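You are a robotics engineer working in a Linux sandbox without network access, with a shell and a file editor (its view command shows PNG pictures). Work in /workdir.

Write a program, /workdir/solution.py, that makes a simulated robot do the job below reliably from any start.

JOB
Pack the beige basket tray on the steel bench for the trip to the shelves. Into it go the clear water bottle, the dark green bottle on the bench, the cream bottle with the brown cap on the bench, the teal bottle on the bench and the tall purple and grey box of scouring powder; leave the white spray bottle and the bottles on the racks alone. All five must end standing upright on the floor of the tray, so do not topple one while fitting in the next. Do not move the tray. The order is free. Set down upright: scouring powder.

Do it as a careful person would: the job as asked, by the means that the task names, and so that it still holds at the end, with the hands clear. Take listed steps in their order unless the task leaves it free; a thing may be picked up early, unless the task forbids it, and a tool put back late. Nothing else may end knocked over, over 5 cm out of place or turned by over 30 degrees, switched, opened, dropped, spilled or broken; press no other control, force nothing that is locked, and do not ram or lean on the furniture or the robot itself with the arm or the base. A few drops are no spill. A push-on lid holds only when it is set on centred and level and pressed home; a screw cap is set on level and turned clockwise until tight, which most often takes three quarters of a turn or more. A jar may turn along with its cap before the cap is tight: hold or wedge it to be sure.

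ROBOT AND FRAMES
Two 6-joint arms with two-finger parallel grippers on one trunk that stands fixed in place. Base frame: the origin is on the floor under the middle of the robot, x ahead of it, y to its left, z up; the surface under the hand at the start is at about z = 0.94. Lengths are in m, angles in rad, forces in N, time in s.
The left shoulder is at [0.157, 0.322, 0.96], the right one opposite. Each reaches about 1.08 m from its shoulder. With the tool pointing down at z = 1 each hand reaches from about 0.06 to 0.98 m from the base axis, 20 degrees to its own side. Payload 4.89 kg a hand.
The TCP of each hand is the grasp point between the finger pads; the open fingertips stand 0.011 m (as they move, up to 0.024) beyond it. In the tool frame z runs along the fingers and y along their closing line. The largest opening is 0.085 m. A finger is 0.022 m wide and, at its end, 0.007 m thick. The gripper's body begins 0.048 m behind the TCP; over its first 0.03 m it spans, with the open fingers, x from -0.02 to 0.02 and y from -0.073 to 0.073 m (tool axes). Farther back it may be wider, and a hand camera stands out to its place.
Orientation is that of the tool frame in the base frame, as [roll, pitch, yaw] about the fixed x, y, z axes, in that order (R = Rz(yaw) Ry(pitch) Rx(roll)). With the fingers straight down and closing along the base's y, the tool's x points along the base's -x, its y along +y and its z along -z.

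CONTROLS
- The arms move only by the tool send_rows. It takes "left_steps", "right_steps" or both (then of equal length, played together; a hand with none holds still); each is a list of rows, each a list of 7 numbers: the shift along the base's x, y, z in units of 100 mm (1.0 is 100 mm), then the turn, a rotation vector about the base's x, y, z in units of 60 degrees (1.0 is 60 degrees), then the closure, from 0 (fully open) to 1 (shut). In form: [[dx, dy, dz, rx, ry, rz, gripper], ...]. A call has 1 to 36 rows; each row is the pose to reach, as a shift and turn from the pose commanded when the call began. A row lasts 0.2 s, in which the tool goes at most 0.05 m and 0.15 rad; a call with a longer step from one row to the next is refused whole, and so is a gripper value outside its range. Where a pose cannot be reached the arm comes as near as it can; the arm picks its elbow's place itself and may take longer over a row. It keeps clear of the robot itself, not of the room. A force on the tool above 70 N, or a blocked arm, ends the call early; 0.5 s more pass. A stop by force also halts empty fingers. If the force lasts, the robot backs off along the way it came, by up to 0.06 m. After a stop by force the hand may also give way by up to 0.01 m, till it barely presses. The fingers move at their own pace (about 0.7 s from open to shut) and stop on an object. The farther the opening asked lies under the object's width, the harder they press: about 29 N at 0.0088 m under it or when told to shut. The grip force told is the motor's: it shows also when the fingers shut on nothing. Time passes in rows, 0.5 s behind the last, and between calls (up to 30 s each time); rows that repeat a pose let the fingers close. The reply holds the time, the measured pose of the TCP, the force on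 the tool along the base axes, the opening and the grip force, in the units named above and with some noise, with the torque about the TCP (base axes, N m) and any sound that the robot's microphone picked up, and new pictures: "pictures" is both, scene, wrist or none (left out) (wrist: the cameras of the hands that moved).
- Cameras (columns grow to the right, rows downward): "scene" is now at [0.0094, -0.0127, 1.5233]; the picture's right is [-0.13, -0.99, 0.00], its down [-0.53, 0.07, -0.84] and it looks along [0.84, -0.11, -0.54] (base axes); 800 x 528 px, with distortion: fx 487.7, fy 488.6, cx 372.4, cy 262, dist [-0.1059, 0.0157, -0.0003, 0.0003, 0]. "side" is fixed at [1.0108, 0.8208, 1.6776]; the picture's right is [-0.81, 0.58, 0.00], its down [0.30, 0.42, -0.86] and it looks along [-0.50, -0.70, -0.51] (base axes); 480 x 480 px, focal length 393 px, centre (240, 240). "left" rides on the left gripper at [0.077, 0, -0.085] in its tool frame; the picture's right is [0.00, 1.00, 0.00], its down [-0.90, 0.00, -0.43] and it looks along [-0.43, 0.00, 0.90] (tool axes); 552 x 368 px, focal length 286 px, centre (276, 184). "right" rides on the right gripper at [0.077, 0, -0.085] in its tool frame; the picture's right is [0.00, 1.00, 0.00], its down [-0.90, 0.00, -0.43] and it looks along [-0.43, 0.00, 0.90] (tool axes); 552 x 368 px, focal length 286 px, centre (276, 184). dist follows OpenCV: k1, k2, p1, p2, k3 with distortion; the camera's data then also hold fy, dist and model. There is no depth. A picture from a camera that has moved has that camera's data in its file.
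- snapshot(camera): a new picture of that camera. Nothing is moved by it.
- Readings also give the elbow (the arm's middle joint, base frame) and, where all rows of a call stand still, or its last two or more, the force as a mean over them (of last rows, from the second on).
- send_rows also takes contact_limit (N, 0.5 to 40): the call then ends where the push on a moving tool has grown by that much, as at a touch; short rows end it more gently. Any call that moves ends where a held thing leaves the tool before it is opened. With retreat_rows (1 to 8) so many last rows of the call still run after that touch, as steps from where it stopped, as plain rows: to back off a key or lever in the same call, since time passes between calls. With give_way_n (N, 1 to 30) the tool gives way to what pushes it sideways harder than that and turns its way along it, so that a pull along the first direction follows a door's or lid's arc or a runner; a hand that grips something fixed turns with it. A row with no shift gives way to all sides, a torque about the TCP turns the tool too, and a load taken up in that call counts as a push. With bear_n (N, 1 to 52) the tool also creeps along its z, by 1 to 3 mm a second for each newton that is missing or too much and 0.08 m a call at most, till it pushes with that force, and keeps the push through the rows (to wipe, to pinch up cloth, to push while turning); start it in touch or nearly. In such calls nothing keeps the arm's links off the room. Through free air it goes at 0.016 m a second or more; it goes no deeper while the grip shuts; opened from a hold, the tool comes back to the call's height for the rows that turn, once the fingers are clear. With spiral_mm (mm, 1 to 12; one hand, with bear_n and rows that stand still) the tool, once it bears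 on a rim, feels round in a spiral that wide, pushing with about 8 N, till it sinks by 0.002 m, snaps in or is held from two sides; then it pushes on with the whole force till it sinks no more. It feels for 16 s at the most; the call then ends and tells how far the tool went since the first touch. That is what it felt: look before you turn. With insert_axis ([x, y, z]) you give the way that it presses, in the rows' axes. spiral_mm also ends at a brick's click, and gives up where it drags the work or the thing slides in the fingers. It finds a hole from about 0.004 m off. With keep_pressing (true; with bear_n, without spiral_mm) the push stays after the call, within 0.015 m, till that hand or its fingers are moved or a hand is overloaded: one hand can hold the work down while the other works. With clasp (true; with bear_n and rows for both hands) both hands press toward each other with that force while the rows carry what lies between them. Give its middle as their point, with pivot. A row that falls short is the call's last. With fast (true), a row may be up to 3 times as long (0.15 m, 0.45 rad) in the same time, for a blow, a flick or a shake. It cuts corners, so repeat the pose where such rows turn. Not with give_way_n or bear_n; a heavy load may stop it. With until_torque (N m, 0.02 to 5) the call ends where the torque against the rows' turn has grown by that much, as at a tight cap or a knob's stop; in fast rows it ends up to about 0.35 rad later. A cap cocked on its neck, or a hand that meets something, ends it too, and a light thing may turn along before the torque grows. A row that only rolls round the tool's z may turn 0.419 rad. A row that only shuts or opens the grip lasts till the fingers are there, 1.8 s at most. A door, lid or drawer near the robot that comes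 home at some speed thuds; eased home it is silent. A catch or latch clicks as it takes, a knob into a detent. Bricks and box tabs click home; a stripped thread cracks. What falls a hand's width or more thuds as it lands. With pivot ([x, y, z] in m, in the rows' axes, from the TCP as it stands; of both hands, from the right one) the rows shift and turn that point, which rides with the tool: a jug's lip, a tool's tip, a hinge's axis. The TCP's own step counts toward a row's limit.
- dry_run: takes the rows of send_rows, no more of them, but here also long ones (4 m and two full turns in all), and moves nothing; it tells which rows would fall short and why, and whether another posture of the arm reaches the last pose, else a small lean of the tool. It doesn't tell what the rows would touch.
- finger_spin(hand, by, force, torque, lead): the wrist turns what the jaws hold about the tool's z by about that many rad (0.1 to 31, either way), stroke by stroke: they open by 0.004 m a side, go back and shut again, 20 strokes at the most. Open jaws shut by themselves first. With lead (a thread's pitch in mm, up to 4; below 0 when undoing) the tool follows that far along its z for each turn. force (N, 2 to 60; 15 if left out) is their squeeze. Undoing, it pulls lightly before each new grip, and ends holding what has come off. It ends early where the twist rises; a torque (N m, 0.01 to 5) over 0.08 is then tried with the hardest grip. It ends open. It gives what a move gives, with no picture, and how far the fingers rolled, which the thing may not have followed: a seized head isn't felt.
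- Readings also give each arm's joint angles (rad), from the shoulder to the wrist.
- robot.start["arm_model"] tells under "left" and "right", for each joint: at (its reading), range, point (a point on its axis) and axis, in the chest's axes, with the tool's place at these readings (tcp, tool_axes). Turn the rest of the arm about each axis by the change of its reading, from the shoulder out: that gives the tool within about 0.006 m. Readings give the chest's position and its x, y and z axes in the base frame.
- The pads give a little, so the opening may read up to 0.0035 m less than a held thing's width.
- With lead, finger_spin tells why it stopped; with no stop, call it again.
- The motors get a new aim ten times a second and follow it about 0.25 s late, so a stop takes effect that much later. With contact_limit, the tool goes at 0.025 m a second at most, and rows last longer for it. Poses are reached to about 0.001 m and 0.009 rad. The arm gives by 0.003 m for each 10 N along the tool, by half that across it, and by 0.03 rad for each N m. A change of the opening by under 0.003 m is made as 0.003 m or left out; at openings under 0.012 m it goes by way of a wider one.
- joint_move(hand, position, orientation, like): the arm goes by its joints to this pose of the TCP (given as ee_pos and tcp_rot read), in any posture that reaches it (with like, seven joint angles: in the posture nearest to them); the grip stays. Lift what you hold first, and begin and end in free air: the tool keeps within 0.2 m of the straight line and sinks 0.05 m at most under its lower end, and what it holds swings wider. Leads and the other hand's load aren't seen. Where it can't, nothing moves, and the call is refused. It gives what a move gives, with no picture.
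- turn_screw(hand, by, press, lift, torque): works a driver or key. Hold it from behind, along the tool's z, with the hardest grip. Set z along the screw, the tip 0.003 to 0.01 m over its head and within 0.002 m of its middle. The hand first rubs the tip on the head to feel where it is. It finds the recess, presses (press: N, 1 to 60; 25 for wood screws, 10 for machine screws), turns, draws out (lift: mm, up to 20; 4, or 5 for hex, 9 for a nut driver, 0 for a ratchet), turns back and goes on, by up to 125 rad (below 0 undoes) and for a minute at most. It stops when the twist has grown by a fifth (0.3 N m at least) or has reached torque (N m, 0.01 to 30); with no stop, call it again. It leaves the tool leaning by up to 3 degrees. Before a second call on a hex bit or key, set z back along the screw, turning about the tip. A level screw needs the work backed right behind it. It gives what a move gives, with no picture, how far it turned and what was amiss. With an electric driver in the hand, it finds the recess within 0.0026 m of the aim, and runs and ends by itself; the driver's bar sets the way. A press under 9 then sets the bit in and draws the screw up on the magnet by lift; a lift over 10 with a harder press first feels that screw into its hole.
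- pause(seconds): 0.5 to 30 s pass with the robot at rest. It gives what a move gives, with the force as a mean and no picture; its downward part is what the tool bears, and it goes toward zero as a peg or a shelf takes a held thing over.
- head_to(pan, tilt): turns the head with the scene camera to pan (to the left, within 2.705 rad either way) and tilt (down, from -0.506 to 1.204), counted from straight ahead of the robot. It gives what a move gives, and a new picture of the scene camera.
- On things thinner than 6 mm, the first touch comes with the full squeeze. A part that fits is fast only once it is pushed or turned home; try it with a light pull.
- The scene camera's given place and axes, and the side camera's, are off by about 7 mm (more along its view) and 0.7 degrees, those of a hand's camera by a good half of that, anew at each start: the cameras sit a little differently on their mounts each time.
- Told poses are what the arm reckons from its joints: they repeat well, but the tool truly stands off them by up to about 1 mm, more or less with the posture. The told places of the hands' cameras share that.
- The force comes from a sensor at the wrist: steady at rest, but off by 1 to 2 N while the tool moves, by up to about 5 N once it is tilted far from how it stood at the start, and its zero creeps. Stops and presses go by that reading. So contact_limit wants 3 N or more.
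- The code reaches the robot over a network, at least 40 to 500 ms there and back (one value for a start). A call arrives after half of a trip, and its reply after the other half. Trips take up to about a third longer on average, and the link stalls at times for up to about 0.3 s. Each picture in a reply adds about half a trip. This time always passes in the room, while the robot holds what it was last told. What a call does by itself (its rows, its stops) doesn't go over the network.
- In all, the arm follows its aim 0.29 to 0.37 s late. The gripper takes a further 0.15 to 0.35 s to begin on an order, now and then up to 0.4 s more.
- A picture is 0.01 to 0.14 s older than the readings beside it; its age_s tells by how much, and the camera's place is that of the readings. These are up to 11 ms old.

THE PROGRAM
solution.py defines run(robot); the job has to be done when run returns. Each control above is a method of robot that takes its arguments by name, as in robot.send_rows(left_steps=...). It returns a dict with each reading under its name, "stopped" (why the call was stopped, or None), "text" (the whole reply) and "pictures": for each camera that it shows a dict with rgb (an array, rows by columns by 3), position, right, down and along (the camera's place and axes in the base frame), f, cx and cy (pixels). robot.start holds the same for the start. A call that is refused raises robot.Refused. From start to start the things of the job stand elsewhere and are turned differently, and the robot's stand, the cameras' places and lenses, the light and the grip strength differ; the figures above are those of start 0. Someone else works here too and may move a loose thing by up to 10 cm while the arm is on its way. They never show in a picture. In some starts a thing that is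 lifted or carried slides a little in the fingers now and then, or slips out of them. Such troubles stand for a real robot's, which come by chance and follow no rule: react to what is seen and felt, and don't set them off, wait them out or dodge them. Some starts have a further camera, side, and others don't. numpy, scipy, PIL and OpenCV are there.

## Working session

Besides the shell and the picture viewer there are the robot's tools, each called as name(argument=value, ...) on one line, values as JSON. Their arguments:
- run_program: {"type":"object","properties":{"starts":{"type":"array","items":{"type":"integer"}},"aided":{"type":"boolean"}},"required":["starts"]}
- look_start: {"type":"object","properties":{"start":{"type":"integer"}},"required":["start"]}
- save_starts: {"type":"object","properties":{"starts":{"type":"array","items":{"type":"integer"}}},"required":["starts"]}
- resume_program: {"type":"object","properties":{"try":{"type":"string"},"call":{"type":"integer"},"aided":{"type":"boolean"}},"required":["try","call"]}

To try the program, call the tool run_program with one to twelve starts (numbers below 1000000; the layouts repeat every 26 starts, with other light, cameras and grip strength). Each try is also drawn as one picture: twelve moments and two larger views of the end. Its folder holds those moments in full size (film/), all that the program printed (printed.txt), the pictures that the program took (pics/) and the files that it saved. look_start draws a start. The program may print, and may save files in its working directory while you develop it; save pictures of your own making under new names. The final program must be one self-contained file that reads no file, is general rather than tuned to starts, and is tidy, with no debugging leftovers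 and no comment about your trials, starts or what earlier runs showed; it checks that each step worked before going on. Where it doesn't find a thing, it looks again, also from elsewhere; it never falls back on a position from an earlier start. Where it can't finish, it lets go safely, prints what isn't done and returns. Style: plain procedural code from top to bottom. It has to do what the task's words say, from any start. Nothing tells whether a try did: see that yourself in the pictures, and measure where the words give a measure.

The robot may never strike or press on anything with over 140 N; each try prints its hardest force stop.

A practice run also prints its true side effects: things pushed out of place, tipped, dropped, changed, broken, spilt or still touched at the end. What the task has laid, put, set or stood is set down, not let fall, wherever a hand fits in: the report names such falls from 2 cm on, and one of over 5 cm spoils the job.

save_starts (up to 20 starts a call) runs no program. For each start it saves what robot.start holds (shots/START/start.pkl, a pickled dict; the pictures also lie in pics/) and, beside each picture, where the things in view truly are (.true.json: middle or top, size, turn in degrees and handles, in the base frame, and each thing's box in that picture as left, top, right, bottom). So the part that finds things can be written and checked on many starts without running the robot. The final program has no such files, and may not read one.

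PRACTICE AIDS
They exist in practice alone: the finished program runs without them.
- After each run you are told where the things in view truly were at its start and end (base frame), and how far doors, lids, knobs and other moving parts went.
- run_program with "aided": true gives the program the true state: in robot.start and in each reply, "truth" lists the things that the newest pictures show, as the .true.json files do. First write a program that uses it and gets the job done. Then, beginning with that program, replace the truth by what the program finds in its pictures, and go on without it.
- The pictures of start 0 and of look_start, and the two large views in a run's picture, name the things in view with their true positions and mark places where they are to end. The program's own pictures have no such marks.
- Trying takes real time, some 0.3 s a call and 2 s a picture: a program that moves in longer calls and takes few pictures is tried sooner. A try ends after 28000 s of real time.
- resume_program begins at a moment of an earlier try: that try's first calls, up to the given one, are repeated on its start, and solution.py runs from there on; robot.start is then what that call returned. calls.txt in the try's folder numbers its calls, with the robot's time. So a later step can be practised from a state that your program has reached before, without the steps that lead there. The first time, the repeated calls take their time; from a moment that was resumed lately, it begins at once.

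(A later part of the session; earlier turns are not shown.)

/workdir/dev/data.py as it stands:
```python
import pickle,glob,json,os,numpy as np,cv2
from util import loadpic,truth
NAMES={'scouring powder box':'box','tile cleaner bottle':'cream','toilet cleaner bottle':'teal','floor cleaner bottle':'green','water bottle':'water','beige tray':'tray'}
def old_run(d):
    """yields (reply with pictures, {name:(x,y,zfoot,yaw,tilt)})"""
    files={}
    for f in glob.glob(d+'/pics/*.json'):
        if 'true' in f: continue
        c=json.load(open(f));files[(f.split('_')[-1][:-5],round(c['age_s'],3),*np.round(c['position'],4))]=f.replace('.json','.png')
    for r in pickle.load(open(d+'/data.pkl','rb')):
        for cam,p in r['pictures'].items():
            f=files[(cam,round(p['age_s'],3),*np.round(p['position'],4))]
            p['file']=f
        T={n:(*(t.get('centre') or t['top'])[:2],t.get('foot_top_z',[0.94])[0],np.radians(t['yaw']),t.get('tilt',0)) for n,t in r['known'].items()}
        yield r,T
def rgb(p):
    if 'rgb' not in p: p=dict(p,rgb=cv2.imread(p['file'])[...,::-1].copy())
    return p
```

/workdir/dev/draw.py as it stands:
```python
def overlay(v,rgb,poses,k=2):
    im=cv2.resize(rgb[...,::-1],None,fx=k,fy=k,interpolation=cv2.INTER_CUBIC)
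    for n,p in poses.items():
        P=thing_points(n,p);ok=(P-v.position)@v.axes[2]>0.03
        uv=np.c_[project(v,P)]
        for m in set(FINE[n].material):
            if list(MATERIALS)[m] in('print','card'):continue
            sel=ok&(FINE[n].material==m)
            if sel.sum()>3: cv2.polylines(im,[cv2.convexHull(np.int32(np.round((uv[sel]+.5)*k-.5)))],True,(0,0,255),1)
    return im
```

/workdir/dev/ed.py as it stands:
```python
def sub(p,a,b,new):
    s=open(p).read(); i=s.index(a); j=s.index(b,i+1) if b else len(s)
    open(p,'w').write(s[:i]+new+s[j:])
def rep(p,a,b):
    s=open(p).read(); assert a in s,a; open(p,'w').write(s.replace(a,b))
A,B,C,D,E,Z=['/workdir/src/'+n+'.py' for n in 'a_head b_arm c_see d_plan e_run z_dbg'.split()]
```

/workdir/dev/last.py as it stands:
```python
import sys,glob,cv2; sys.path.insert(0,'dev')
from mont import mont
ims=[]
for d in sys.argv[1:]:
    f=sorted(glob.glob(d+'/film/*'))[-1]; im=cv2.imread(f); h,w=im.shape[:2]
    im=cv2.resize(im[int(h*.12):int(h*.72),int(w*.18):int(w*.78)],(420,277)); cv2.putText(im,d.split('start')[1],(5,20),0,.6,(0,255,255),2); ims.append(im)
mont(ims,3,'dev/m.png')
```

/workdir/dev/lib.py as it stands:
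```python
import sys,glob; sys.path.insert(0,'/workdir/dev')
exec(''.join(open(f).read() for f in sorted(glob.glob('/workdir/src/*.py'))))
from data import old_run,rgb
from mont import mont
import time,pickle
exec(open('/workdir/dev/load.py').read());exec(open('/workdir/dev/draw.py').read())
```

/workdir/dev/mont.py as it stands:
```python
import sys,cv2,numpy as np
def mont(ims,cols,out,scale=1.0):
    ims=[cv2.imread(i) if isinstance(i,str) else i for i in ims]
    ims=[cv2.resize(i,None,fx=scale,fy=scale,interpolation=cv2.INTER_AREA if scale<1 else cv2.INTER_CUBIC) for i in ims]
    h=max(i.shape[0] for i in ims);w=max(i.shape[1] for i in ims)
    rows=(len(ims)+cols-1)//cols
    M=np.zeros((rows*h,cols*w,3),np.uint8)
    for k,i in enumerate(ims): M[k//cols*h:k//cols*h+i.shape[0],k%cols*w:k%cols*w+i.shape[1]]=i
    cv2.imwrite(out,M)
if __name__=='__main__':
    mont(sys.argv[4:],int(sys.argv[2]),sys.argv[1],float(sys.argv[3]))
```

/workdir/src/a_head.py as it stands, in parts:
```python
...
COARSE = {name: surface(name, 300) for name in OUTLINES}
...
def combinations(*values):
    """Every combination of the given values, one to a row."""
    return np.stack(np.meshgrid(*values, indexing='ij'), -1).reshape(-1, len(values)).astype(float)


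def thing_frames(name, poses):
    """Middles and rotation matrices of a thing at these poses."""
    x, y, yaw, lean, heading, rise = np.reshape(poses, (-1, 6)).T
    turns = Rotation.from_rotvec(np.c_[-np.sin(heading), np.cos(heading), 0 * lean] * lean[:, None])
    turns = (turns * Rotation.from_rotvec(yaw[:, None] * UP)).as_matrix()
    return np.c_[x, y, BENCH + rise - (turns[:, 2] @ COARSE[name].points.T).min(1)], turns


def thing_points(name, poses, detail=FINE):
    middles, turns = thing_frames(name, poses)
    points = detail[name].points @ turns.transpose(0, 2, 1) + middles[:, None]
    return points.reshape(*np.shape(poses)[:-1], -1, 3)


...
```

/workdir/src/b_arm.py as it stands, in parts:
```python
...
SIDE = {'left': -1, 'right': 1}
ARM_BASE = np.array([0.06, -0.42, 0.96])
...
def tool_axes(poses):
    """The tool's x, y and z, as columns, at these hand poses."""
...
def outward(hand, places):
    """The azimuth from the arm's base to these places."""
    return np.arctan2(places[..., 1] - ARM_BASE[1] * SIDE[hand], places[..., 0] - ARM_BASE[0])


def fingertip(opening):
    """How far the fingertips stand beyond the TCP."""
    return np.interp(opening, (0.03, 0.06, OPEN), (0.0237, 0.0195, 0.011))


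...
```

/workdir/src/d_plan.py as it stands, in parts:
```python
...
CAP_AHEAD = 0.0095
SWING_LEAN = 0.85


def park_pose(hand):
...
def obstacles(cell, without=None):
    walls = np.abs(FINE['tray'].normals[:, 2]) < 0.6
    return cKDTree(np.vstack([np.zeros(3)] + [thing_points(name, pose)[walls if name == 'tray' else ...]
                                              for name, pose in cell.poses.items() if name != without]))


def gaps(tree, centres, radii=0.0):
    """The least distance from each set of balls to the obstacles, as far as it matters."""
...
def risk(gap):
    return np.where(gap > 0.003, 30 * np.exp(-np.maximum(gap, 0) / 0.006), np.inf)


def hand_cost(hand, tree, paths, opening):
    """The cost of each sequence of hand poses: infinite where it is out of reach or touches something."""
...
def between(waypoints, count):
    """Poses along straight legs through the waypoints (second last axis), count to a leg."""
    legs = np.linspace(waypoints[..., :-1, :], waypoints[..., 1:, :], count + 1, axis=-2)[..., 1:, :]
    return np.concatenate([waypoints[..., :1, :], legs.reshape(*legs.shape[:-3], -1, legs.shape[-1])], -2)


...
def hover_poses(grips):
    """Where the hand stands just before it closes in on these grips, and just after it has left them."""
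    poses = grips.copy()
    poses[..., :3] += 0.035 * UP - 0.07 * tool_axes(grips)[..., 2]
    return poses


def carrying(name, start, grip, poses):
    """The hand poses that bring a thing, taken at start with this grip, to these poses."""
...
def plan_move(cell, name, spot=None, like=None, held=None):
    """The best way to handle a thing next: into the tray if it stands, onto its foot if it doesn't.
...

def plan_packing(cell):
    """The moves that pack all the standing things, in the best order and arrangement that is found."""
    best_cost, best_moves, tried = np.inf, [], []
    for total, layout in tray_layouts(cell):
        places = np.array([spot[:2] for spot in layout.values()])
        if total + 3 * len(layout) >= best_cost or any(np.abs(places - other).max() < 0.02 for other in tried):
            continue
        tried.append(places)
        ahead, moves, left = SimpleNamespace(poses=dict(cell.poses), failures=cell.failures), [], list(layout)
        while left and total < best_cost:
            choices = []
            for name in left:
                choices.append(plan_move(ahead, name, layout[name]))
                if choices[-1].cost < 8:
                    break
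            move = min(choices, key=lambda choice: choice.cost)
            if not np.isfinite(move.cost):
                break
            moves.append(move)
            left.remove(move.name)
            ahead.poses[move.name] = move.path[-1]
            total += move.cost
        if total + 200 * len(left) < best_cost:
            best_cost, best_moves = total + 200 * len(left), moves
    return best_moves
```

run_program(starts=[212,213,214,215,216,217,218,219,220,221,222,223])

```text
start 212: the program ran to its end; ended at 346 s after 119 calls; force stops 0; side effects: none; picture: runs/020_start212/film.png
truly, at the start (base frame, m): scouring powder box middle [0.805, 0.245, 1.04], turned 119.0 degrees; beige tray top [0.65, -0.05, 0.943], turned -90.0 degrees; tile cleaner bottle middle [0.94, -0.22, 1.051], turned 133.0 degrees; toilet cleaner bottle middle [0.759, -0.509, 1.051], turned -12.0 degrees; floor cleaner bottle middle [0.63, -0.529, 1.051], turned 52.0 degrees; water bottle middle [0.69, 0.193, 1.046], turned -83.0 degrees; bottle cap middle [0.63, -0.529, 1.156], turned 52.0 degrees; bottle cap middle [0.759, -0.509, 1.156], turned -12.0 degrees; bottle cap middle [0.94, -0.22, 1.156], turned 133.0 degrees
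truly, at the end (base frame, m): scouring powder box middle [0.712, 0.044, 1.043], turned 1.0 degrees; beige tray top [0.65, -0.05, 0.943], turned -90.0 degrees; tile cleaner bottle middle [0.701, -0.058, 1.054], turned 161.0 degrees; toilet cleaner bottle middle [0.699, -0.153, 1.054], turned 0.0 degrees; floor cleaner bottle middle [0.58, -0.131, 1.054], turned 81.0 degrees; water bottle middle [0.583, 0.051, 1.049], turned -86.0 degrees
truly, parts that move: print key slides from 0 (shut) to 3 (open) mm: -0 at the start, -0 to -0 on the way, -0 at the end; printer switch turns from 8 (shut) to -8 (open) degrees: 8 at the start, 8 to 8 on the way, 8 at the end; price checker switch turns from 8 (shut) to -8 (open) degrees: 8 at the start, 8 to 8 on the way, 8 at the end; printer lid turns from 0 (shut) to 100 (open) degrees: -0 at the start, -0 to -0 on the way, -0 at the end; top drawer unit drawer slides from 0 (shut) to 465 (open) mm: 0 at the start, 0 to 0 on the way, 0 at the end; kitchen scale tare button slides from 0 (shut) to 2 (open) mm: -0 at the start, -0 to -0 on the way, -0 at the end
All five things stand upright in the tray.
cpu 103s moves 6 slips 1 FOUND:box

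start 213: the program ran to its end; ended at 272 s after 106 calls; force stops 0; side effects: none; picture: runs/020_start213/film.png
truly, at the start (base frame, m): scouring powder box middle [0.902, 0.24, 1.04], turned -164.0 degrees; beige tray top [0.578, 0.073, 0.943], turned -78.0 degrees; tile cleaner bottle middle [0.929, -0.06, 1.051], turned -134.0 degrees; toilet cleaner bottle middle [0.918, -0.381, 1.051], turned 51.0 degrees; floor cleaner bottle middle [0.595, -0.448, 1.051], turned -27.0 degrees; water bottle middle [0.607, 0.398, 1.046], turned -117.0 degrees; lid middle [0.607, 0.398, 1.15], turned -117.0 degrees; bottle cap middle [0.595, -0.448, 1.156], turned -27.0 degrees; basket tray middle [0.578, 0.073, 0.978], turned -78.0 degrees
truly, at the end (base frame, m): scouring powder box middle [0.622, 0.173, 1.043], turned 100.0 degrees; beige tray top [0.578, 0.073, 0.943], turned -78.0 degrees; tile cleaner bottle middle [0.628, 0.072, 1.054], turned 172.0 degrees; toilet cleaner bottle middle [0.65, -0.021, 1.054], turned 9.0 degrees; floor cleaner bottle middle [0.526, -0.021, 1.054], turned -67.0 degrees; water bottle middle [0.489, 0.156, 1.049], turned -117.0 degrees; lid middle [0.489, 0.156, 1.153], turned -117.0 degrees
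truly, parts that move: print key slides from 0 (shut) to 3 (open) mm: -0 at the start, -0 to -0 on the way, -0 at the end; printer switch turns from 8 (shut) to -8 (open) degrees: 8 at the start, 8 to 8 on the way, 8 at the end; price checker switch turns from 8 (shut) to -8 (open) degrees: 8 at the start, 8 to 8 on the way, 8 at the end; printer lid turns from 0 (shut) to 100 (open) degrees: -0 at the start, -0 to -0 on the way, -0 at the end; kitchen scale tare button slides from 0 (shut) to 2 (open) mm: -0 at the start, -0 to -0 on the way, -0 at the end; top drawer unit drawer slides from 0 (shut) to 465 (open) mm: 0 at the start, 0 to 0 on the way, 0 at the end
All five things stand upright in the tray.
cpu 81s moves 5 slips 0

start 214: the program ran to its end; ended at 303 s after 115 calls; force stops 0; side effects: scouring powder tipped; scouring powder was dropped, not set down; picture: runs/020_start214/film.png
truly, at the start (base frame, m): scouring powder box middle [0.574, 0.355, 1.04], turned -46.0 degrees; beige tray top [0.748, -0.007, 0.943], turned -88.0 degrees; tile cleaner bottle middle [0.986, 0.116, 1.051], turned 164.0 degrees; toilet cleaner bottle middle [0.886, -0.277, 1.051], turned -12.0 degrees; floor cleaner bottle middle [0.555, -0.475, 1.051], turned -116.0 degrees; water bottle middle [0.529, 0.11, 1.046], turned 128.0 degrees; lid middle [0.529, 0.11, 1.15], turned 128.0 degrees; bottle cap middle [0.555, -0.475, 1.156], turned -116.0 degrees
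truly, at the end (base frame, m): scouring powder box middle [0.777, 0.283, 0.977], turned -112.0 degrees; beige tray top [0.75, -0.012, 0.943], turned -88.0 degrees; tile cleaner bottle middle [0.801, -0.007, 1.054], turned -140.0 degrees; toilet cleaner bottle middle [0.795, -0.11, 1.054], turned -3.0 degrees; floor cleaner bottle middle [0.676, -0.069, 1.054], turned -101.0 degrees; water bottle middle [0.689, 0.082, 1.049], turned 124.0 degrees
truly, parts that move: price checker switch turns from 8 (shut) to -8 (open) degrees: 8 at the start, 8 to 8 on the way, 8 at the end; print key slides from 0 (shut) to 3 (open) mm: -0 at the start, -0 to -0 on the way, -0 at the end; top drawer unit drawer slides from 0 (shut) to 465 (open) mm: 0 at the start, 0 to 0 on the way, 0 at the end; printer switch turns from 8 (shut) to -8 (open) degrees: 8 at the start, 8 to 8 on the way, 8 at the end; printer lid turns from 0 (shut) to 100 (open) degrees: -0 at the start, -0 to -0 on the way, -0 at the end
Not standing in the tray: box
cpu 116s moves 6 slips 1 MOVED:cream NUDGED:cream NUDGED:teal NUDGED:cream NUDGED:teal FOUND:box NUDGED:cream NUDGED:teal

start 215: the program ran to its end; ended at 489 s after 174 calls; force stops 0; side effects: none; picture: runs/020_start215/film.png
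truly, at the start (base frame, m): scouring powder box middle [0.78, 0.183, 1.04], turned -21.0 degrees; beige tray top [0.569, -0.082, 0.943], turned 2.0 degrees; tile cleaner bottle middle [0.897, 0.034, 1.051], turned -116.0 degrees; toilet cleaner bottle middle [0.733, -0.392, 1.051], turned 156.0 degrees; floor cleaner bottle middle [0.595, -0.286, 1.051], turned 1.0 degrees; water bottle middle [0.47, 0.316, 1.046], turned -69.0 degrees; bottle cap middle [0.595, -0.286, 1.156], turned 1.0 degrees; bottle cap middle [0.733, -0.392, 1.156], turned 156.0 degrees; lid middle [0.47, 0.316, 1.15], turned -69.0 degrees; basket tray middle [0.569, -0.082, 0.978], turned 2.0 degrees
truly, at the end (base frame, m): scouring powder box middle [0.645, -0.026, 1.043], turned -8.0 degrees; beige tray top [0.566, -0.084, 0.943], turned 2.0 degrees; tile cleaner bottle middle [0.459, -0.034, 1.054], turned -85.0 degrees; toilet cleaner bottle middle [0.651, -0.147, 1.054], turned 168.0 degrees; floor cleaner bottle middle [0.502, -0.154, 1.054], turned 5.0 degrees; water bottle middle [0.547, -0.012, 1.049], turned -69.0 degrees; bottle cap middle [0.502, -0.154, 1.159], turned 5.0 degrees
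truly, parts that move: price checker switch turns from 8 (shut) to -8 (open) degrees: 8 at the start, 8 to 8 on the way, 8 at the end; print key slides from 0 (shut) to 3 (open) mm: -0 at the start, -0 to -0 on the way, -0 at the end; printer switch turns from 8 (shut) to -8 (open) degrees: 8 at the start, 8 to 8 on the way, 8 at the end; top drawer unit drawer slides from 0 (shut) to 465 (open) mm: 0 at the start, 0 to 0 on the way, 0 at the end; kitchen scale tare button slides from 0 (shut) to 2 (open) mm: -0 at the start, -0 to -0 on the way, -0 at the end; second drawer unit drawer slides from 0 (shut) to 465 (open) mm: 0 at the start, 0 to 0 on the way, 0 at the end
All five things stand upright in the tray.
cpu 169s moves 10 slips 4 FOUND:cream MOVED:cream FOUND:cream FOUND:teal FOUND:teal

start 216: the program ran to its end; ended at 286 s after 107 calls; force stops 0; side effects: none; picture: runs/020_start216/film.png
truly, at the start (base frame, m): scouring powder box middle [0.531, 0.333, 1.04], turned -9.0 degrees; beige tray top [0.525, -0.022, 0.943], turned 4.0 degrees; tile cleaner bottle middle [0.884, 0.012, 1.051], turned 137.0 degrees; toilet cleaner bottle middle [0.689, -0.464, 1.051], turned -7.0 degrees; floor cleaner bottle middle [0.444, -0.37, 1.051], turned -57.0 degrees; water bottle middle [0.546, 0.217, 1.046], turned -12.0 degrees; bottle cap middle [0.444, -0.37, 1.156], turned -57.0 degrees; lid middle [0.546, 0.217, 1.15], turned -12.0 degrees; bottle cap middle [0.689, -0.464, 1.156], turned -7.0 degrees; basket tray middle [0.525, -0.022, 0.978], turned 4.0 degrees
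truly, at the end (base frame, m): scouring powder box middle [0.436, 0.029, 1.043], turned 0.0 degrees; beige tray top [0.525, -0.022, 0.943], turned 4.0 degrees; tile cleaner bottle middle [0.631, -0.064, 1.054], turned 98.0 degrees; toilet cleaner bottle middle [0.525, -0.075, 1.054], turned -61.0 degrees; floor cleaner bottle middle [0.428, -0.09, 1.054], turned -72.0 degrees; water bottle middle [0.562, 0.043, 1.049], turned -15.0 degrees
truly, parts that move: price checker switch turns from 8 (shut) to -8 (open) degrees: 8 at the start, 8 to 8 on the way, 8 at the end; print key slides from 0 (shut) to 3 (open) mm: -0 at the start, -0 to -0 on the way, -0 at the end; printer switch turns from 8 (shut) to -8 (open) degrees: 8 at the start, 8 to 8 on the way, 8 at the end; top drawer unit drawer slides from 0 (shut) to 465 (open) mm: 0 at the start, 0 to 0 on the way, 0 at the end
All five things stand upright in the tray.
cpu 87s moves 5 slips 0

start 217: the program ran to its end; ended at 295 s after 115 calls; force stops 0; side effects: none; picture: runs/020_start217/film.png
truly, at the start (base frame, m): scouring powder box middle [0.727, 0.283, 1.04], turned -157.0 degrees; beige tray top [0.582, -0.18, 0.943], turned 112.0 degrees; tile cleaner bottle middle [0.868, -0.226, 1.051], turned -166.0 degrees; toilet cleaner bottle middle [0.568, -0.601, 1.051], turned 43.0 degrees; floor cleaner bottle middle [0.539, -0.492, 1.051], turned -155.0 degrees; water bottle middle [0.407, 0.19, 1.046], turned -175.0 degrees; lid middle [0.407, 0.19, 1.15], turned -175.0 degrees; bottle cap middle [0.539, -0.492, 1.156], turned -155.0 degrees; bottle cap middle [0.568, -0.601, 1.156], turned 43.0 degrees; basket tray middle [0.582, -0.18, 0.978], turned 112.0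 degrees
truly, at the end (base frame, m): scouring powder box middle [0.605, -0.07, 1.043], turned -159.0 degrees; beige tray top [0.582, -0.18, 0.943], turned 112.0 degrees; tile cleaner bottle middle [0.628, -0.175, 1.054], turned -178.0 degrees; toilet cleaner bottle middle [0.534, -0.261, 1.054], turned 112.0 degrees; floor cleaner bottle middle [0.67, -0.257, 1.054], turned -159.0 degrees; water bottle middle [0.49, -0.114, 1.049], turned -174.0 degrees; bottle cap middle [0.534, -0.261, 1.159], turned 112.0 degrees; bottle cap middle [0.67, -0.257, 1.159], turned -159.0 degrees
truly, parts that move: print key slides from 0 (shut) to 3 (open) mm: -0 at the start, -0 to -0 on the way, -0 at the end; printer switch turns from 8 (shut) to -8 (open) degrees: 8 at the start, 8 to 8 on the way, 8 at the end; price checker switch turns from 8 (shut) to -8 (open) degrees: 8 at the start, 8 to 8 on the way, 8 at the end; printer lid turns from 0 (shut) to 100 (open) degrees: -0 at the start, -0 to -0 on the way, -0 at the end; kitchen scale tare button slides from 0 (shut) to 2 (open) mm: -0 at the start, -0 to -0 on the way, -0 at the end; top drawer unit drawer slides from 0 (shut) to 465 (open) mm: 0 at the start, 0 to 0 on the way, 0 at the end
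All five things stand upright in the tray.
cpu 93s moves 5 slips 0 NUDGED:cream NUDGED:green NUDGED:green NUDGED:cream NUDGED:cream NUDGED:green NUDGED:cream NUDGED:box NUDGED:cream

start 218: the program ran to its end; ended at 263 s after 106 calls; force stops 0; side effects: none; picture: runs/020_start218/film.png
truly, at the start (base frame, m): scouring powder box middle [0.915, 0.209, 1.04], turned -68.0 degrees; beige tray top [0.595, -0.043, 0.943], turned 39.0 degrees; tile cleaner bottle middle [0.936, 0.031, 1.051], turned 140.0 degrees; toilet cleaner bottle middle [0.898, -0.203, 1.051], turned 94.0 degrees; floor cleaner bottle middle [0.572, -0.324, 1.051], turned 167.0 degrees; water bottle middle [0.501, 0.251, 1.046], turned -138.0 degrees; bottle cap middle [0.572, -0.324, 1.156], turned 167.0 degrees; basket tray middle [0.595, -0.043, 0.978], turned 39.0 degrees; bottle cap middle [0.898, -0.203, 1.156], turned 94.0 degrees; lid middle [0.501, 0.251, 1.15], turned -138.0 degrees
truly, at the end (base frame, m): scouring powder box middle [0.628, 0.06, 1.043], turned -145.0 degrees; beige tray top [0.595, -0.043, 0.943], turned 39.0 degrees; tile cleaner bottle middle [0.703, -0.028, 1.054], turned 164.0 degrees; toilet cleaner bottle middle [0.619, -0.095, 1.054], turned 144.0 degrees; floor cleaner bottle middle [0.547, -0.154, 1.054], turned 130.0 degrees; water bottle middle [0.491, -0.045, 1.049], turned -141.0 degrees
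truly, parts that move: price checker switch turns from 8 (shut) to -8 (open) degrees: 8 at the start, 8 to 8 on the way, 8 at the end; print key slides from 0 (shut) to 3 (open) mm: -0 at the start, -0 to -0 on the way, -0 at the end; printer switch turns from 8 (shut) to -8 (open) degrees: 8 at the start, 8 to 8 on the way, 8 at the end; kitchen scale tare button slides from 0 (shut) to 2 (open) mm: -0 at the start, -0 to -0 on the way, -0 at the end; printer lid turns from 0 (shut) to 100 (open) degrees: -0 at the start, -0 to -0 on the way, -0 at the end
All five things stand upright in the tray.
cpu 83s moves 5 slips 0

start 219: the program ran to its end; ended at 284 s after 107 calls; force stops 0; side effects: none; picture: runs/020_start219/film.png
truly, at the start (base frame, m): scouring powder box middle [0.574, 0.395, 1.04], turned -30.0 degrees; beige tray top [0.65, -0.05, 0.943], turned -90.0 degrees; tile cleaner bottle middle [0.956, 0.058, 1.051], turned -106.0 degrees; toilet cleaner bottle middle [0.842, -0.426, 1.051], turned -79.0 degrees; floor cleaner bottle middle [0.488, -0.306, 1.051], turned 139.0 degrees; water bottle middle [0.553, 0.21, 1.046], turned 43.0 degrees; lid middle [0.553, 0.21, 1.15], turned 43.0 degrees; bottle cap middle [0.488, -0.306, 1.156], turned 139.0 degrees; basket tray middle [0.65, -0.05, 0.978], turned -90.0 degrees
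truly, at the end (base frame, m): scouring powder box middle [0.592, 0.006, 1.043], turned -5.0 degrees; beige tray top [0.65, -0.05, 0.943], turned -90.0 degrees; tile cleaner bottle middle [0.7, -0.06, 1.054], turned -172.0 degrees; toilet cleaner bottle middle [0.704, -0.158, 1.054], turned 0.0 degrees; floor cleaner bottle middle [0.583, -0.132, 1.054], turned 102.0 degrees; water bottle middle [0.718, 0.051, 1.049], turned 39.0 degrees
truly, parts that move: price checker switch turns from 8 (shut) to -8 (open) degrees: 8 at the start, 8 to 8 on the way, 8 at the end; print key slides from 0 (shut) to 3 (open) mm: -0 at the start, -0 to -0 on the way, -0 at the end; printer switch turns from 8 (shut) to -8 (open) degrees: 8 at the start, 8 to 8 on the way, 8 at the end; top drawer unit drawer slides from 0 (shut) to 465 (open) mm: 0 at the start, 0 to 0 on the way, 0 at the end
All five things stand upright in the tray.
cpu 90s moves 5 slips 0

start 220: the program ran to its end; ended at 273 s after 106 calls; force stops 0; side effects: none; picture: runs/020_start220/film.png
truly, at the start (base frame, m): scouring powder box middle [0.905, 0.403, 1.04], turned 7.0 degrees; beige tray top [0.619, -0.144, 0.943], turned 135.0 degrees; tile cleaner bottle middle [0.935, 0.117, 1.051], turned 123.0 degrees; toilet cleaner bottle middle [0.749, -0.5, 1.051], turned 20.0 degrees; floor cleaner bottle middle [0.467, -0.475, 1.051], turned 22.0 degrees; water bottle middle [0.586, 0.398, 1.046], turned 116.0 degrees; bottle cap middle [0.467, -0.475, 1.156], turned 22.0 degrees; lid middle [0.586, 0.398, 1.15], turned 116.0 degrees; bottle cap middle [0.749, -0.5, 1.156], turned 20.0 degrees; basket tray middle [0.619, -0.144, 0.978], turned 135.0 degrees
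truly, at the end (base frame, m): scouring powder box middle [0.63, -0.064, 1.043], turned -46.0 degrees; beige tray top [0.619, -0.144, 0.943], turned 135.0 degrees; tile cleaner bottle middle [0.726, -0.147, 1.054], turned 147.0 degrees; toilet cleaner bottle middle [0.66, -0.251, 1.054], turned 48.0 degrees; floor cleaner bottle middle [0.586, -0.189, 1.054], turned 54.0 degrees; water bottle middle [0.504, -0.121, 1.049], turned 93.0 degrees; bottle cap middle [0.66, -0.251, 1.159], turned 48.0 degrees; bottle cap middle [0.586, -0.189, 1.159], turned 54.0 degrees
truly, parts that move: price checker switch turns from 8 (shut) to -8 (open) degrees: 8 at the start, 8 to 8 on the way, 8 at the end; kitchen scale tare button slides from 0 (shut) to 2 (open) mm: -0 at the start, -0 to -0 on the way, -0 at the end; print key slides from 0 (shut) to 3 (open) mm: -0 at the start, -0 to -0 on the way, -0 at the end; top drawer unit drawer slides from 0 (shut) to 465 (open) mm: 0 at the start, 0 to 0 on the way, 0 at the end
All five things stand upright in the tray.
cpu 92s moves 5 slips 0

start 221: the program ran to its end; ended at 258 s after 106 calls; force stops 0; side effects: none; picture: runs/020_start221/film.png
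truly, at the start (base frame, m): scouring powder box middle [0.694, 0.266, 1.04], turned -13.0 degrees; beige tray top [0.506, -0.008, 0.943], turned -175.0 degrees; tile cleaner bottle middle [0.884, 0.106, 1.051], turned -129.0 degrees; toilet cleaner bottle middle [0.861, -0.31, 1.051], turned -12.0 degrees; floor cleaner bottle middle [0.479, -0.273, 1.051], turned -68.0 degrees; water bottle middle [0.501, 0.248, 1.046], turned -91.0 degrees; bottle cap middle [0.479, -0.273, 1.156], turned -68.0 degrees; lid middle [0.501, 0.248, 1.15], turned -91.0 degrees; basket tray middle [0.506, -0.008, 0.978], turned -175.0 degrees; bottle cap middle [0.861, -0.31, 1.156], turned -12.0 degrees
truly, at the end (base frame, m): scouring powder box middle [0.523, 0.049, 1.043], turned -18.0 degrees; beige tray top [0.506, -0.008, 0.943], turned -175.0 degrees; tile cleaner bottle middle [0.611, -0.02, 1.054], turned -88.0 degrees; toilet cleaner bottle middle [0.515, -0.072, 1.054], turned -30.0 degrees; floor cleaner bottle middle [0.408, -0.075, 1.054], turned -83.0 degrees; water bottle middle [0.402, 0.055, 1.049], turned -94.0 degrees
truly, parts that move: price checker switch turns from 8 (shut) to -8 (open) degrees: 8 at the start, 8 to 8 on the way, 8 at the end; print key slides from 0 (shut) to 3 (open) mm: -0 at the start, -0 to -0 on the way, -0 at the end; printer switch turns from 8 (shut) to -8 (open) degrees: 8 at the start, 8 to 8 on the way, 8 at the end; top drawer unit drawer slides from 0 (shut) to 465 (open) mm: 0 at the start, 0 to 0 on the way, 0 at the end; printer lid turns from 0 (shut) to 100 (open) degrees: -0 at the start, -0 to -0 on the way, -0 at the end
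All five things stand upright in the tray.
cpu 83s moves 5 slips 0

start 222: the program ran to its end; ended at 319 s after 107 calls; force stops 0; side effects: none; picture: runs/020_start222/film.png
truly, at the start (base frame, m): scouring powder box middle [0.756, 0.476, 1.04], turned -166.0 degrees; beige tray top [0.607, -0.007, 0.943], turned 62.0 degrees; tile cleaner bottle middle [0.928, 0.12, 1.051], turned 11.0 degrees; toilet cleaner bottle middle [0.772, -0.474, 1.051], turned -3.0 degrees; floor cleaner bottle middle [0.632, -0.428, 1.051], turned 80.0 degrees; water bottle middle [0.595, 0.299, 1.046], turned 2.0 degrees; lid middle [0.595, 0.299, 1.15], turned 2.0 degrees; basket tray middle [0.607, -0.007, 0.978], turned 62.0 degrees; bottle cap middle [0.632, -0.428, 1.156], turned 80.0 degrees; bottle cap middle [0.928, 0.12, 1.156], turned 11.0 degrees
truly, at the end (base frame, m): scouring powder box middle [0.656, 0.074, 1.043], turned 153.0 degrees; beige tray top [0.607, -0.007, 0.943], turned 62.0 degrees; tile cleaner bottle middle [0.678, -0.032, 1.054], turned 51.0 degrees; toilet cleaner bottle middle [0.613, -0.121, 1.054], turned -58.0 degrees; floor cleaner bottle middle [0.504, -0.075, 1.054], turned 147.0 degrees; water bottle middle [0.543, 0.02, 1.049], turned -24.0 degrees
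truly, parts that move: price checker switch turns from 8 (shut) to -8 (open) degrees: 8 at the start, 8 to 8 on the way, 8 at the end; print key slides from 0 (shut) to 3 (open) mm: -0 at the start, -0 to -0 on the way, -0 at the end; printer switch turns from 8 (shut) to -8 (open) degrees: 8 at the start, 8 to 8 on the way, 8 at the end; kitchen scale tare button slides from 0 (shut) to 2 (open) mm: -0 at the start, -0 to -0 on the way, -0 at the end; top drawer unit drawer slides from 0 (shut) to 465 (open) mm: 0 at the start, 0 to 0 on the way, 0 at the end
All five things stand upright in the tray.
cpu 90s moves 5 slips 0

start 223: the program ran to its end; ended at 256 s after 107 calls; force stops 0; side effects: none; picture: runs/020_start223/film.png
truly, at the start (base frame, m): scouring powder box middle [0.782, 0.41, 1.04], turned 75.0 degrees; beige tray top [0.541, 0.135, 0.943], turned 100.0 degrees; tile cleaner bottle middle [0.848, 0.043, 1.051], turned -37.0 degrees; toilet cleaner bottle middle [0.674, -0.293, 1.051], turned -74.0 degrees; floor cleaner bottle middle [0.425, -0.349, 1.051], turned -30.0 degrees; water bottle middle [0.489, 0.482, 1.046], turned -148.0 degrees; lid middle [0.489, 0.482, 1.15], turned -148.0 degrees; basket tray middle [0.541, 0.135, 0.978], turned 100.0 degrees; bottle cap middle [0.425, -0.349, 1.156], turned -30.0 degrees; bottle cap middle [0.674, -0.293, 1.156], turned -74.0 degrees; bottle cap middle [0.848, 0.043, 1.156], turned -37.0 degrees
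truly, at the end (base frame, m): scouring powder box middle [0.586, 0.235, 1.043], turned 7.0 degrees; beige tray top [0.541, 0.135, 0.943], turned 100.0 degrees; tile cleaner bottle middle [0.59, 0.127, 1.054], turned -6.0 degrees; toilet cleaner bottle middle [0.484, 0.044, 1.054], turned -81.0 degrees; floor cleaner bottle middle [0.61, 0.032, 1.054], turned 9.0 degrees; water bottle middle [0.463, 0.218, 1.049], turned -151.0 degrees; lid middle [0.463, 0.218, 1.153], turned -151.0 degrees
truly, parts that move: price checker switch turns from 8 (shut) to -8 (open) degrees: 8 at the start, 8 to 8 on the way, 8 at the end; print key slides from 0 (shut) to 3 (open) mm: -0 at the start, -0 to -0 on the way, -0 at the end; printer switch turns from 8 (shut) to -8 (open) degrees: 8 at the start, 8 to 8 on the way, 8 at the end; printer lid turns from 0 (shut) to 100 (open) degrees: -0 at the start, -0 to -0 on the way, -0 at the end; kitchen scale tare button slides from 0 (shut) to 2 (open) mm: -0 at the start, -0 to -0 on the way, -0 at the end; top drawer unit drawer slides from 0 (shut) to 465 (open) mm: 0 at the start, 0 to 0 on the way, 0 at the end
All five things stand upright in the tray.
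cpu 83s moves 5 slips 0 NUDGED:green
```

```bash
cd /workdir; export OMP_NUM_THREADS=1 OPENBLAS_NUM_THREADS=1; for s in 214 215 217; do echo == $s; grep -E "^MOVE|handled|DROP|FOUND|MOVED|LOST|NUDGED|left the tool|^errors" runs/020_start$s/log.txt | cut -c1-150; done; python3 dev/t_why.py runs/020_start214 | grep -E "^box|^[0-9]"; python3 dev/last.py runs/020_start21{4,5,7}
```

```text
== 214
errors {'scene': [2.3, -0.8, 0.6, 3.6, 3.9, 11.7], 'left': [3.2, 0.1, -1.5, -0.6, 2.2, -1.1], 'right': [-0.1, 3.3, -0.8, -3.3, 20.3, 0.5]}
MOVE cream left c4.4 [0.967 0.115 1.161 0.179 1.   ] [ 0.82   0.061 -1.627  0.     0.     0.003] 1.0
   MOVED cream [ 0.988  0.117 -0.313  0.     0.     0.   ]
   NUDGED cream [-11.  -0.   0.   0.   0.   0.]
MOVE cream left c6.0 [ 0.971  0.122  1.161 -0.82   1.   ] [ 0.805 -0.004  0.787  0.     0.     0.003] 1.0
   NUDGED teal [11. -2.  0.  0.  0.  0.]
  handled cream True
   NUDGED cream [-12.  -1.   0.   0.   0.   0.]
   NUDGED teal [-11.   1.   0.   0.   0.   0.]
MOVE box left c3.3 [ 0.571  0.354  1.117 -0.823  0.3  ] [0.74  0.089 1.547 0.    0.    0.003] 0.3
    t=144.9 left n=18 [0.642 0.203 1.222] [ -97  114    0 -468   -7] w=0.0 F=[-0.5, -0.9, 0.6] STOP stopped in row 10 (left hand): the held thing left
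  handled box False
   FOUND box [0.781 0.279 5.852 1.605 5.901 0.   ]
MOVE teal right c1.0 [ 0.87  -0.275  1.164  0.177  0.5  ] [ 0.796 -0.11  -0.006  0.     0.     0.003] 0.5
   NUDGED cream [ 8. -1.  0.  0.  0.  0.]
  handled teal True
   NUDGED teal [-8.  2.  0.  0.  0.  0.]
MOVE green right c1.2 [ 0.548 -0.47   1.165 -0.102  0.3  ] [ 0.674 -0.067  1.404  0.     0.     0.003] 0.3
  handled green True
MOVE water right c1.5 [0.524 0.106 1.156 0.849 0.3  ] [ 0.688  0.084 -0.339  0.     0.     0.003] 0.3
  handled water True
== 215
errors {'scene': [-0.0, -3.3, -2.6, -4.3, -1.5, 2.0], 'left': [4.2, 3.7, 0.7, -1.7, -6.7, -8.8], 'right': [3.8, 1.7, -0.2, 0.6, 9.9, 0.2]}
MOVE cream left c2.7 [ 0.89   0.036  1.163 -0.433  0.7  ] [ 0.676 -0.117  1.622  0.     0.     0.003] 0.7
    t=58.8 left n=13 [0.892 0.036 1.247] [ -1   0 -21   3   1] w=0.0 F=[2.4, -0.1, -1.2] STOP stopped in row 10 (left hand): the held thing left the t
  handled cream False
   FOUND cream [0.763 0.094 4.61  1.6   2.768 0.   ]
MOVE box left c1.6 [ 0.778  0.182  1.111 -0.397  0.1  ] [ 0.645 -0.027  1.438  0.     0.     0.003] 0.1
  handled box True
MOVE cream left c11.4 [ 0.663  0.133  0.977 -0.374  0.12 ] [0.664 0.197 4.61  0.    2.768 0.   ] -0.13
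  handled cream True
   MOVED cream [0.684 0.189 1.322 0.    0.    0.   ]
MOVE cream left c1.6 [ 0.681  0.19   1.165 -0.355  0.3  ] [ 0.459 -0.035  1.628  0.     0.     0.003] 0.3
    t=198.8 left n=13 [0.681 0.19  1.209] [  0   0 -61  -1   0] w=0.0 F=[1.1, 0.0, -1.1] STOP stopped in row 6 (left hand): the held thing left the to
  handled cream False
   FOUND cream [0.685 0.19  1.338 0.    0.    0.   ]
MOVE cream left c1.7 [ 0.682  0.191  1.165 -0.353  0.3  ] [ 0.459 -0.035  1.625  0.     0.     0.003] 0.3
  handled cream True
MOVE teal right c0.9 [ 0.727 -0.392  1.165  0.042  0.3  ] [ 0.65  -0.147 -0.198  0.     0.     0.003] 0.3
    t=289.4 right n=13 [ 0.73  -0.393  1.221] [  0   0 -49   5   0] w=0.0 F=[0.3, 1.5, -0.1] STOP stopped in row 7 (right hand): the held thing left t
  handled teal False
   FOUND teal [ 0.729 -0.39  -0.367  0.     0.     0.   ]
MOVE teal right c0.8 [ 0.726 -0.39   1.165  0.045  0.3  ] [ 0.65  -0.148 -0.189  0.     0.     0.003] 0.3
    t=330.2 right n=13 [ 0.729 -0.391  1.225] [ -1   0 -45  -3   5] w=0.0 F=[0.1, 1.2, 0.2] STOP stopped in row 8 (right hand): the held thing left th
  handled teal False
   FOUND teal [ 0.728 -0.392 -0.37   0.     0.     0.   ]
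MOVE teal right c0.8 [ 0.725 -0.392  1.165  0.042  0.3  ] [ 0.65  -0.148 -0.195  0.     0.     0.003] 0.3
  handled teal True
MOVE green right c0.5 [ 0.59  -0.287  1.165  0.246  0.3  ] [ 0.503 -0.156  0.059  0.     0.     0.003] 0.3
  handled green True
MOVE water left c1.7 [ 0.468  0.316  1.156 -0.249  0.3  ] [ 0.548 -0.014  1.008  0.     0.     0.003] 0.3
  handled water True
== 217
errors {'scene': [-0.7, -5.6, 10.1, -3.9, -10.4, -2.4], 'left': [-3.0, -1.5, 2.8, -0.7, -2.6, -6.6], 'right': [3.9, 2.6, 3.7, 3.4, 3.1, 3.6]}
MOVE cream right c1.2 [ 0.859 -0.22   1.164  0.245  0.5  ] [ 0.636 -0.174  0.045  0.     0.     0.003] 0.5
  handled cream True
   NUDGED cream [-9.  3.  0.  0.  0.  0.]
MOVE box left c3.1 [ 0.724  0.287  1.117 -1.158  0.3  ] [ 0.606 -0.069  0.337  0.     0.     0.003] 0.3
  handled box True
MOVE teal right c1.8 [ 0.565 -0.588  1.165 -0.573  0.3  ] [ 0.539 -0.256  1.929  0.     0.     0.003] 0.3
   NUDGED green [  8. -12.   0.   0.   0.   0.]
   NUDGED green [-4.  9.  0.  0.  0.  0.]
  handled teal True
MOVE green right c1.4 [ 0.541 -0.485  1.165 -0.134  0.3  ] [ 0.676 -0.255  0.378  0.     0.     0.003] 0.3
   NUDGED cream [ 9. -4.  0.  0.  0.  0.]
  handled green True
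   NUDGED cream [-10.   4.   0.   0.   0.   0.]
   NUDGED green [-8.  4.  0.  0.  0.  0.]
MOVE water right c1.0 [0.406 0.187 1.156 1.053 0.3  ] [ 0.489 -0.112  1.09   0.     0.     0.003] 0.3
   NUDGED cream [-5.  6.  0.  0.  0.  0.]
   NUDGED box [-7.  7.  0.  0.  0.  0.]
  handled water True
   NUDGED cream [ 5. -6.  0.  0.  0.  0.]
box [0.78 0.28 5.85 1.6  5.9  0.  ]Traceback (most recent call last):
  File "/workdir/dev/t_why.py", line 15, in <module>
    c,hand,grip=grip_options(cell,n,tree)[0];start=pose;name=n
                ~~~~~~~~~~~~~~~~~~~~~~~~~^^^
IndexError: list index out of range
```

View /workdir/dev/m.png

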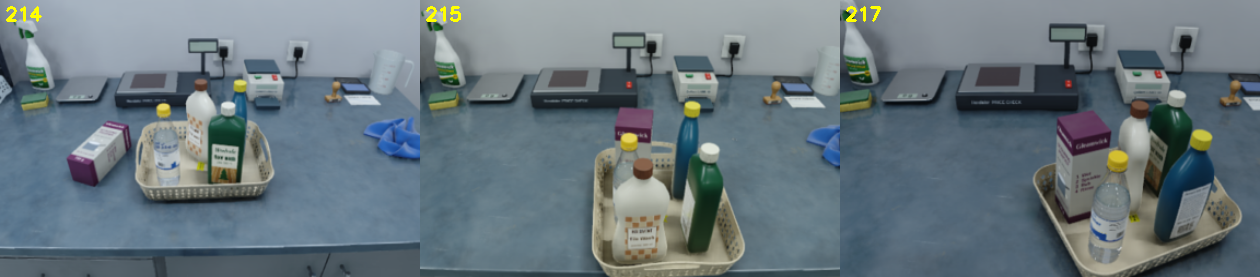

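```bash
cd /workdir; grep -nE "^[0-9]+ (14[0-9]|15[0-9]|16[0-9])\.[0-9] s" runs/020_start214/calls.txt | tr '\n' ';'; echo; grep -nE "^[0-9]+ (5[0-9]|6[0-9]|7[0-9])\.[0-9] s" runs/020_start215/calls.txt | tr '\n' ';'; echo; sed -n 1,3p runs/020_start214/calls.txt; python3 - <<'E'
import pickle,glob
f=sorted(glob.glob('shots/*/start.pkl'))[0]
s=pickle.load(open(f,'rb'))
print(s['arm_model']['right']['range'])
E
```

```text
44:44 140.4 s send_rows;45:45 140.5 s snapshot;46:46 140.8 s snapshot;47:47 144.9 s send_rows;48:48 146.5 s send_rows;49:49 149.9 s send_rows;50:50 150.1 s snapshot;51:51 150.3 s snapshot;52:52 150.5 s snapshot;53:53 166.7 s send_rows;54:54 166.8 s snapshot;55:55 167.0 s snapshot;
11:11 52.8 s send_rows;12:12 53.1 s snapshot;13:13 56.0 s send_rows;14:14 58.8 s send_rows;15:15 60.4 s send_rows;16:16 65.4 s send_rows;17:17 65.6 s snapshot;18:18 66.0 s snapshot;19:19 66.5 s snapshot;
1 3.7 s send_rows
2 6.9 s send_rows
3 8.2 s head_to
[[-2.96706, 2.96706], [-1.65806, 1.95477], [0.0, 0.0], [0.03491, 2.86234], [-1.15192, 4.76475], [-2.96706, 2.96706], [-3.05433, 3.05433]]
```

```bash
cd /workdir; export OMP_NUM_THREADS=1 OPENBLAS_NUM_THREADS=1; cp -r src src_v20; python3 - <<'E'
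exec(open('dev/ed.py').read())
rep(D,'def plan_packing(cell):','''def plan_slide(cell, name):
    """The best way to slide a lying thing, under two fingertips, to where it can be stood up; None if there is none."""
    tree, start = obstacles(cell, name), cell.poses[name]
    (middle,), (turn,) = thing_frames(name, start)
    points = thing_points(name, start)
    x, y, spin = combinations(np.arange(-3, 2) * 0.07, np.arange(-3, 4) * 0.07, np.arange(-5, 6) * 0.45).T
    ends = start + np.c_[x, y, spin, 0 * x, spin, 0 * x]
    paths = between(np.stack([np.broadcast_to(start, ends.shape), ends], 1), 8)
    swept = thing_points(name, paths[:, 2:], COARSE)[..., ::3, :]
    costs = risk(gaps(tree, swept).min(1)) + 10 * np.hypot(x, y) + 0.3 * np.abs(spin)
    costs[(swept[..., 0].min((1, 2)) < 0.36) | (swept[..., 0].max((1, 2)) > max(points[:, 0].max(), 1.06))] = np.inf
    paths, costs, options = paths[np.isfinite(costs)], costs[np.isfinite(costs)], []
    for hand in SIDE:
        along, azimuth, tilt = combinations((-0.02, -0.045, -0.07), np.arange(-4, 5) * 0.4, (0, 0.3, 0.6, 0.9)).T
        touches = np.c_[middle + along[:, None] * turn[:, 2], outward(hand, start) + azimuth, tilt]
        touches[:, 2] = points[:, 2].max()
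        touches[:, :3] -= fingertip(SLIDE_OPENING) * tool_axes(touches)[..., 2]
        cost = hand_cost(hand, tree, between(np.stack([hover_poses(touches), touches], 1), 2), SLIDE_OPENING)
        cost += 3 * tilt - 20 * along + 3 * np.sin(touches[:, 3] - start[4]) ** 2 * (1 if name != 'water' else 9)
        for k in np.argsort(cost)[:3]:
            hands = carrying(name, start, touches[k], paths)
            leaving = hand_cost(hand, tree, hover_poses(hands[:, -1:]), SLIDE_OPENING)
            total = cost[k] + costs + leaving + hand_cost(hand, tree, hands, SLIDE_OPENING)
            options += [(c + 12 * ease, hand, path, poses) for c, ease, path, poses in
                        zip(total, raise_strain(paths[:, -1]), paths, hands) if np.isfinite(c)]
    tried = []
    for cost, hand, path, hands in sorted(options, key=lambda option: option[0]):
        if len(tried) < 15 and all((np.abs(path[-1] - end) > (0.1, 0.1, 0.5, 1, 1, 1)).any() for end in tried):
            tried.append(path[-1])
            if np.isfinite(plan_move(SimpleNamespace(poses={**cell.poses, name: path[-1]}, failures=[]), name).cost):
                return SimpleNamespace(cost=cost, name=name, hand=hand, path=path, hands=hands, slides=True)
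    return None


def raise_strain(poses):
    """How far out an arm's wrist has to reach, beyond what is easy, to grip things that lie at these poses by the top."""
    wrists = poses[:, :2] + 0.2 * np.c_[np.cos(poses[:, 4]), np.sin(poses[:, 4])]
    return np.maximum(np.linalg.norm(wrists[:, None] - ARM_BASE[:2] * [(1, 1), (1, -1)], axis=-1).min(1) - 0.65, 0)


def plan_packing(cell):''')
rep(D,"SWING_LEAN = 0.85\n","SWING_LEAN = 0.85\nSLIDE_OPENING = 0.03\n")
E
cat > dev/t_slide.py <<'E'
exec(open('dev/lib.py').read())
S=pickle.load(open('dev/falls.pkl','rb'));L=[]
for d in ('runs/019_start200','runs/020_start214','runs/020_start215'):
    for r in pickle.load(open(d+'/data.pkl','rb')):
        if 'cell' in r and any(p[3]>0 for p in r['cell']['poses'].values()): break
    c=SimpleNamespace(poses=r['cell']['poses'],failures=[],placed=set());L.append((d[-3:],c,[n for n,p in c.poses.items() if p[3]>0][0]))
L+=[(i,*S[i]) for i in (1,11,12,14,21,27,31,35,36,38,43,54,56,57,62,63,69,79,81,95,97,101)]
for i,c,n in L:
    if len(sys.argv)>1 and str(i) not in sys.argv[1:]: continue
    t=time.time();m=plan_slide(c,n)
    print(i,n,c.poses[n][[0,1,4]].round(2),f'{time.time()-t:.0f}s',m and (m.hand,round(m.cost,1),(m.path[-1]-m.path[0])[:3].round(2),m.hands[0].round(2)),flush=True)
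E
python3 dev/t_slide.py
```

```text
200 box [0.67 0.17 5.77] 3s ('left', np.float64(1.7), array([ 0.  ,  0.07, -1.35]), array([ 0.65,  0.18,  1.04, -0.39,  0.  ]))
214 box [0.78 0.28 5.9 ] 1s ('left', np.float64(1.8), array([ 0.  ,  0.07, -1.8 ]), array([ 0.76,  0.29,  1.05, -0.19,  0.  ]))
215 cream [0.76 0.09 2.77] 9s None
1 teal [ 0.97 -0.43 -0.46] 3s ('right', np.float64(4.8), array([-0.21,  0.  , -1.8 ]), array([ 0.95, -0.42,  1.01, -0.01,  0.3 ]))
11 cream [ 1.06  0.03 -0.28] 1s ('left', np.float64(46.3), array([-0.21,  0.21,  1.35]), array([ 0.98,  0.05,  1.01, -0.37,  0.6 ]))
12 green [ 0.43 -0.25  2.04] 3s ('right', np.float64(1.4), array([ 0.  , -0.07,  0.  ]), array([ 0.44, -0.27,  1.01,  2.02,  0.  ]))
14 cream [ 0.96 -0.06  4.9 ] 1s ('right', np.float64(6.7), array([-0.14, -0.07, -0.9 ]), array([ 0.95, -0.05,  1.01,  0.78,  0.6 ]))
21 box [0.8  0.42 1.06] 1s ('left', np.float64(0.9), array([0.  , 0.  , 1.35]), array([0.79, 0.41, 1.04, 1.21, 0.  ]))
27 cream [ 0.91 -0.06  4.57] 1s ('right', np.float64(4.8), array([ 0. ,  0. , -0.9]), array([ 0.91, -0.05,  1.07,  0.8 ,  0.6 ]))
31 teal [ 1.04 -0.48  5.6 ] 1s ('right', np.float64(9.1), array([-0.21, -0.14, -1.8 ]), array([ 1.01, -0.47,  1.01,  0.34,  0.6 ]))
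35 cream [ 0.82 -0.04  1.82] 2s ('left', np.float64(3.6), array([0.  , 0.  , 0.45]), array([ 0.82, -0.05,  1.02, -0.94,  0.3 ]))
36 box [ 0.99  0.03 -1.19] 2s ('left', np.float64(8.0), array([-0.21,  0.21, -0.9 ]), array([ 0.96,  0.08,  1.03, -0.8 ,  0.6 ]))
38 box [0.88 0.58 1.69] 1s ('left', np.float64(3.5), array([0.  , 0.  , 1.35]), array([ 0.88,  0.56,  1.04, -0.61,  0.3 ]))
43 teal [ 1.04 -0.47  5.53] 3s ('right', np.float64(9.4), array([-0.21,  0.07, -0.9 ]), array([ 0.98, -0.42,  1.06, -0.45,  0.6 ]))
54 box [0.91 0.37 0.82] 3s ('left', np.float64(3.8), array([-0.14,  0.07,  1.35]), array([0.89, 0.35, 1.04, 0.74, 0.3 ]))
56 box [0.9  0.07 5.22] 1s None
57 cream [ 1.03 -0.16 -0.77] 3s ('right', np.float64(8.2), array([-0.21,  0.  , -0.9 ]), array([ 1.  , -0.14,  1.01, -0.14,  0.6 ]))
62 teal [ 0.79 -0.17  6.81] 3s ('right', np.float64(2.6), array([ 0.  , -0.14,  1.8 ]), array([ 0.77, -0.18,  1.01,  0.73,  0.  ]))
63 teal [ 0.98 -0.4   0.19] 4s ('right', np.float64(4.4), array([-0.21,  0.  ,  1.8 ]), array([ 0.95, -0.4 ,  1.01,  0.02,  0.3 ]))
69 cream [ 1.01 -0.22  5.66] 2s None
79 cream [1.05 0.07 6.14] 2s ('right', np.float64(12.8), array([-0.21,  0.07,  1.35]), array([0.96, 0.07, 1.01, 0.06, 0.9 ]))
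81 cream [ 0.88 -0.02  7.85] 5s None
95 teal [ 1.03 -0.21  7.1 ] 2s ('right', np.float64(9.3), array([-0.14,  0.  ,  0.  ]), array([ 1.  , -0.23,  1.01,  0.21,  0.6 ]))
97 cream [1.01 0.02 0.89] 1s None
101 box [0.83 0.25 4.24] 2s ('left', np.float64(2.6), array([ 0.  ,  0.07, -0.45]), array([0.83, 0.26, 1.04, 0.98, 0.3 ]))
```

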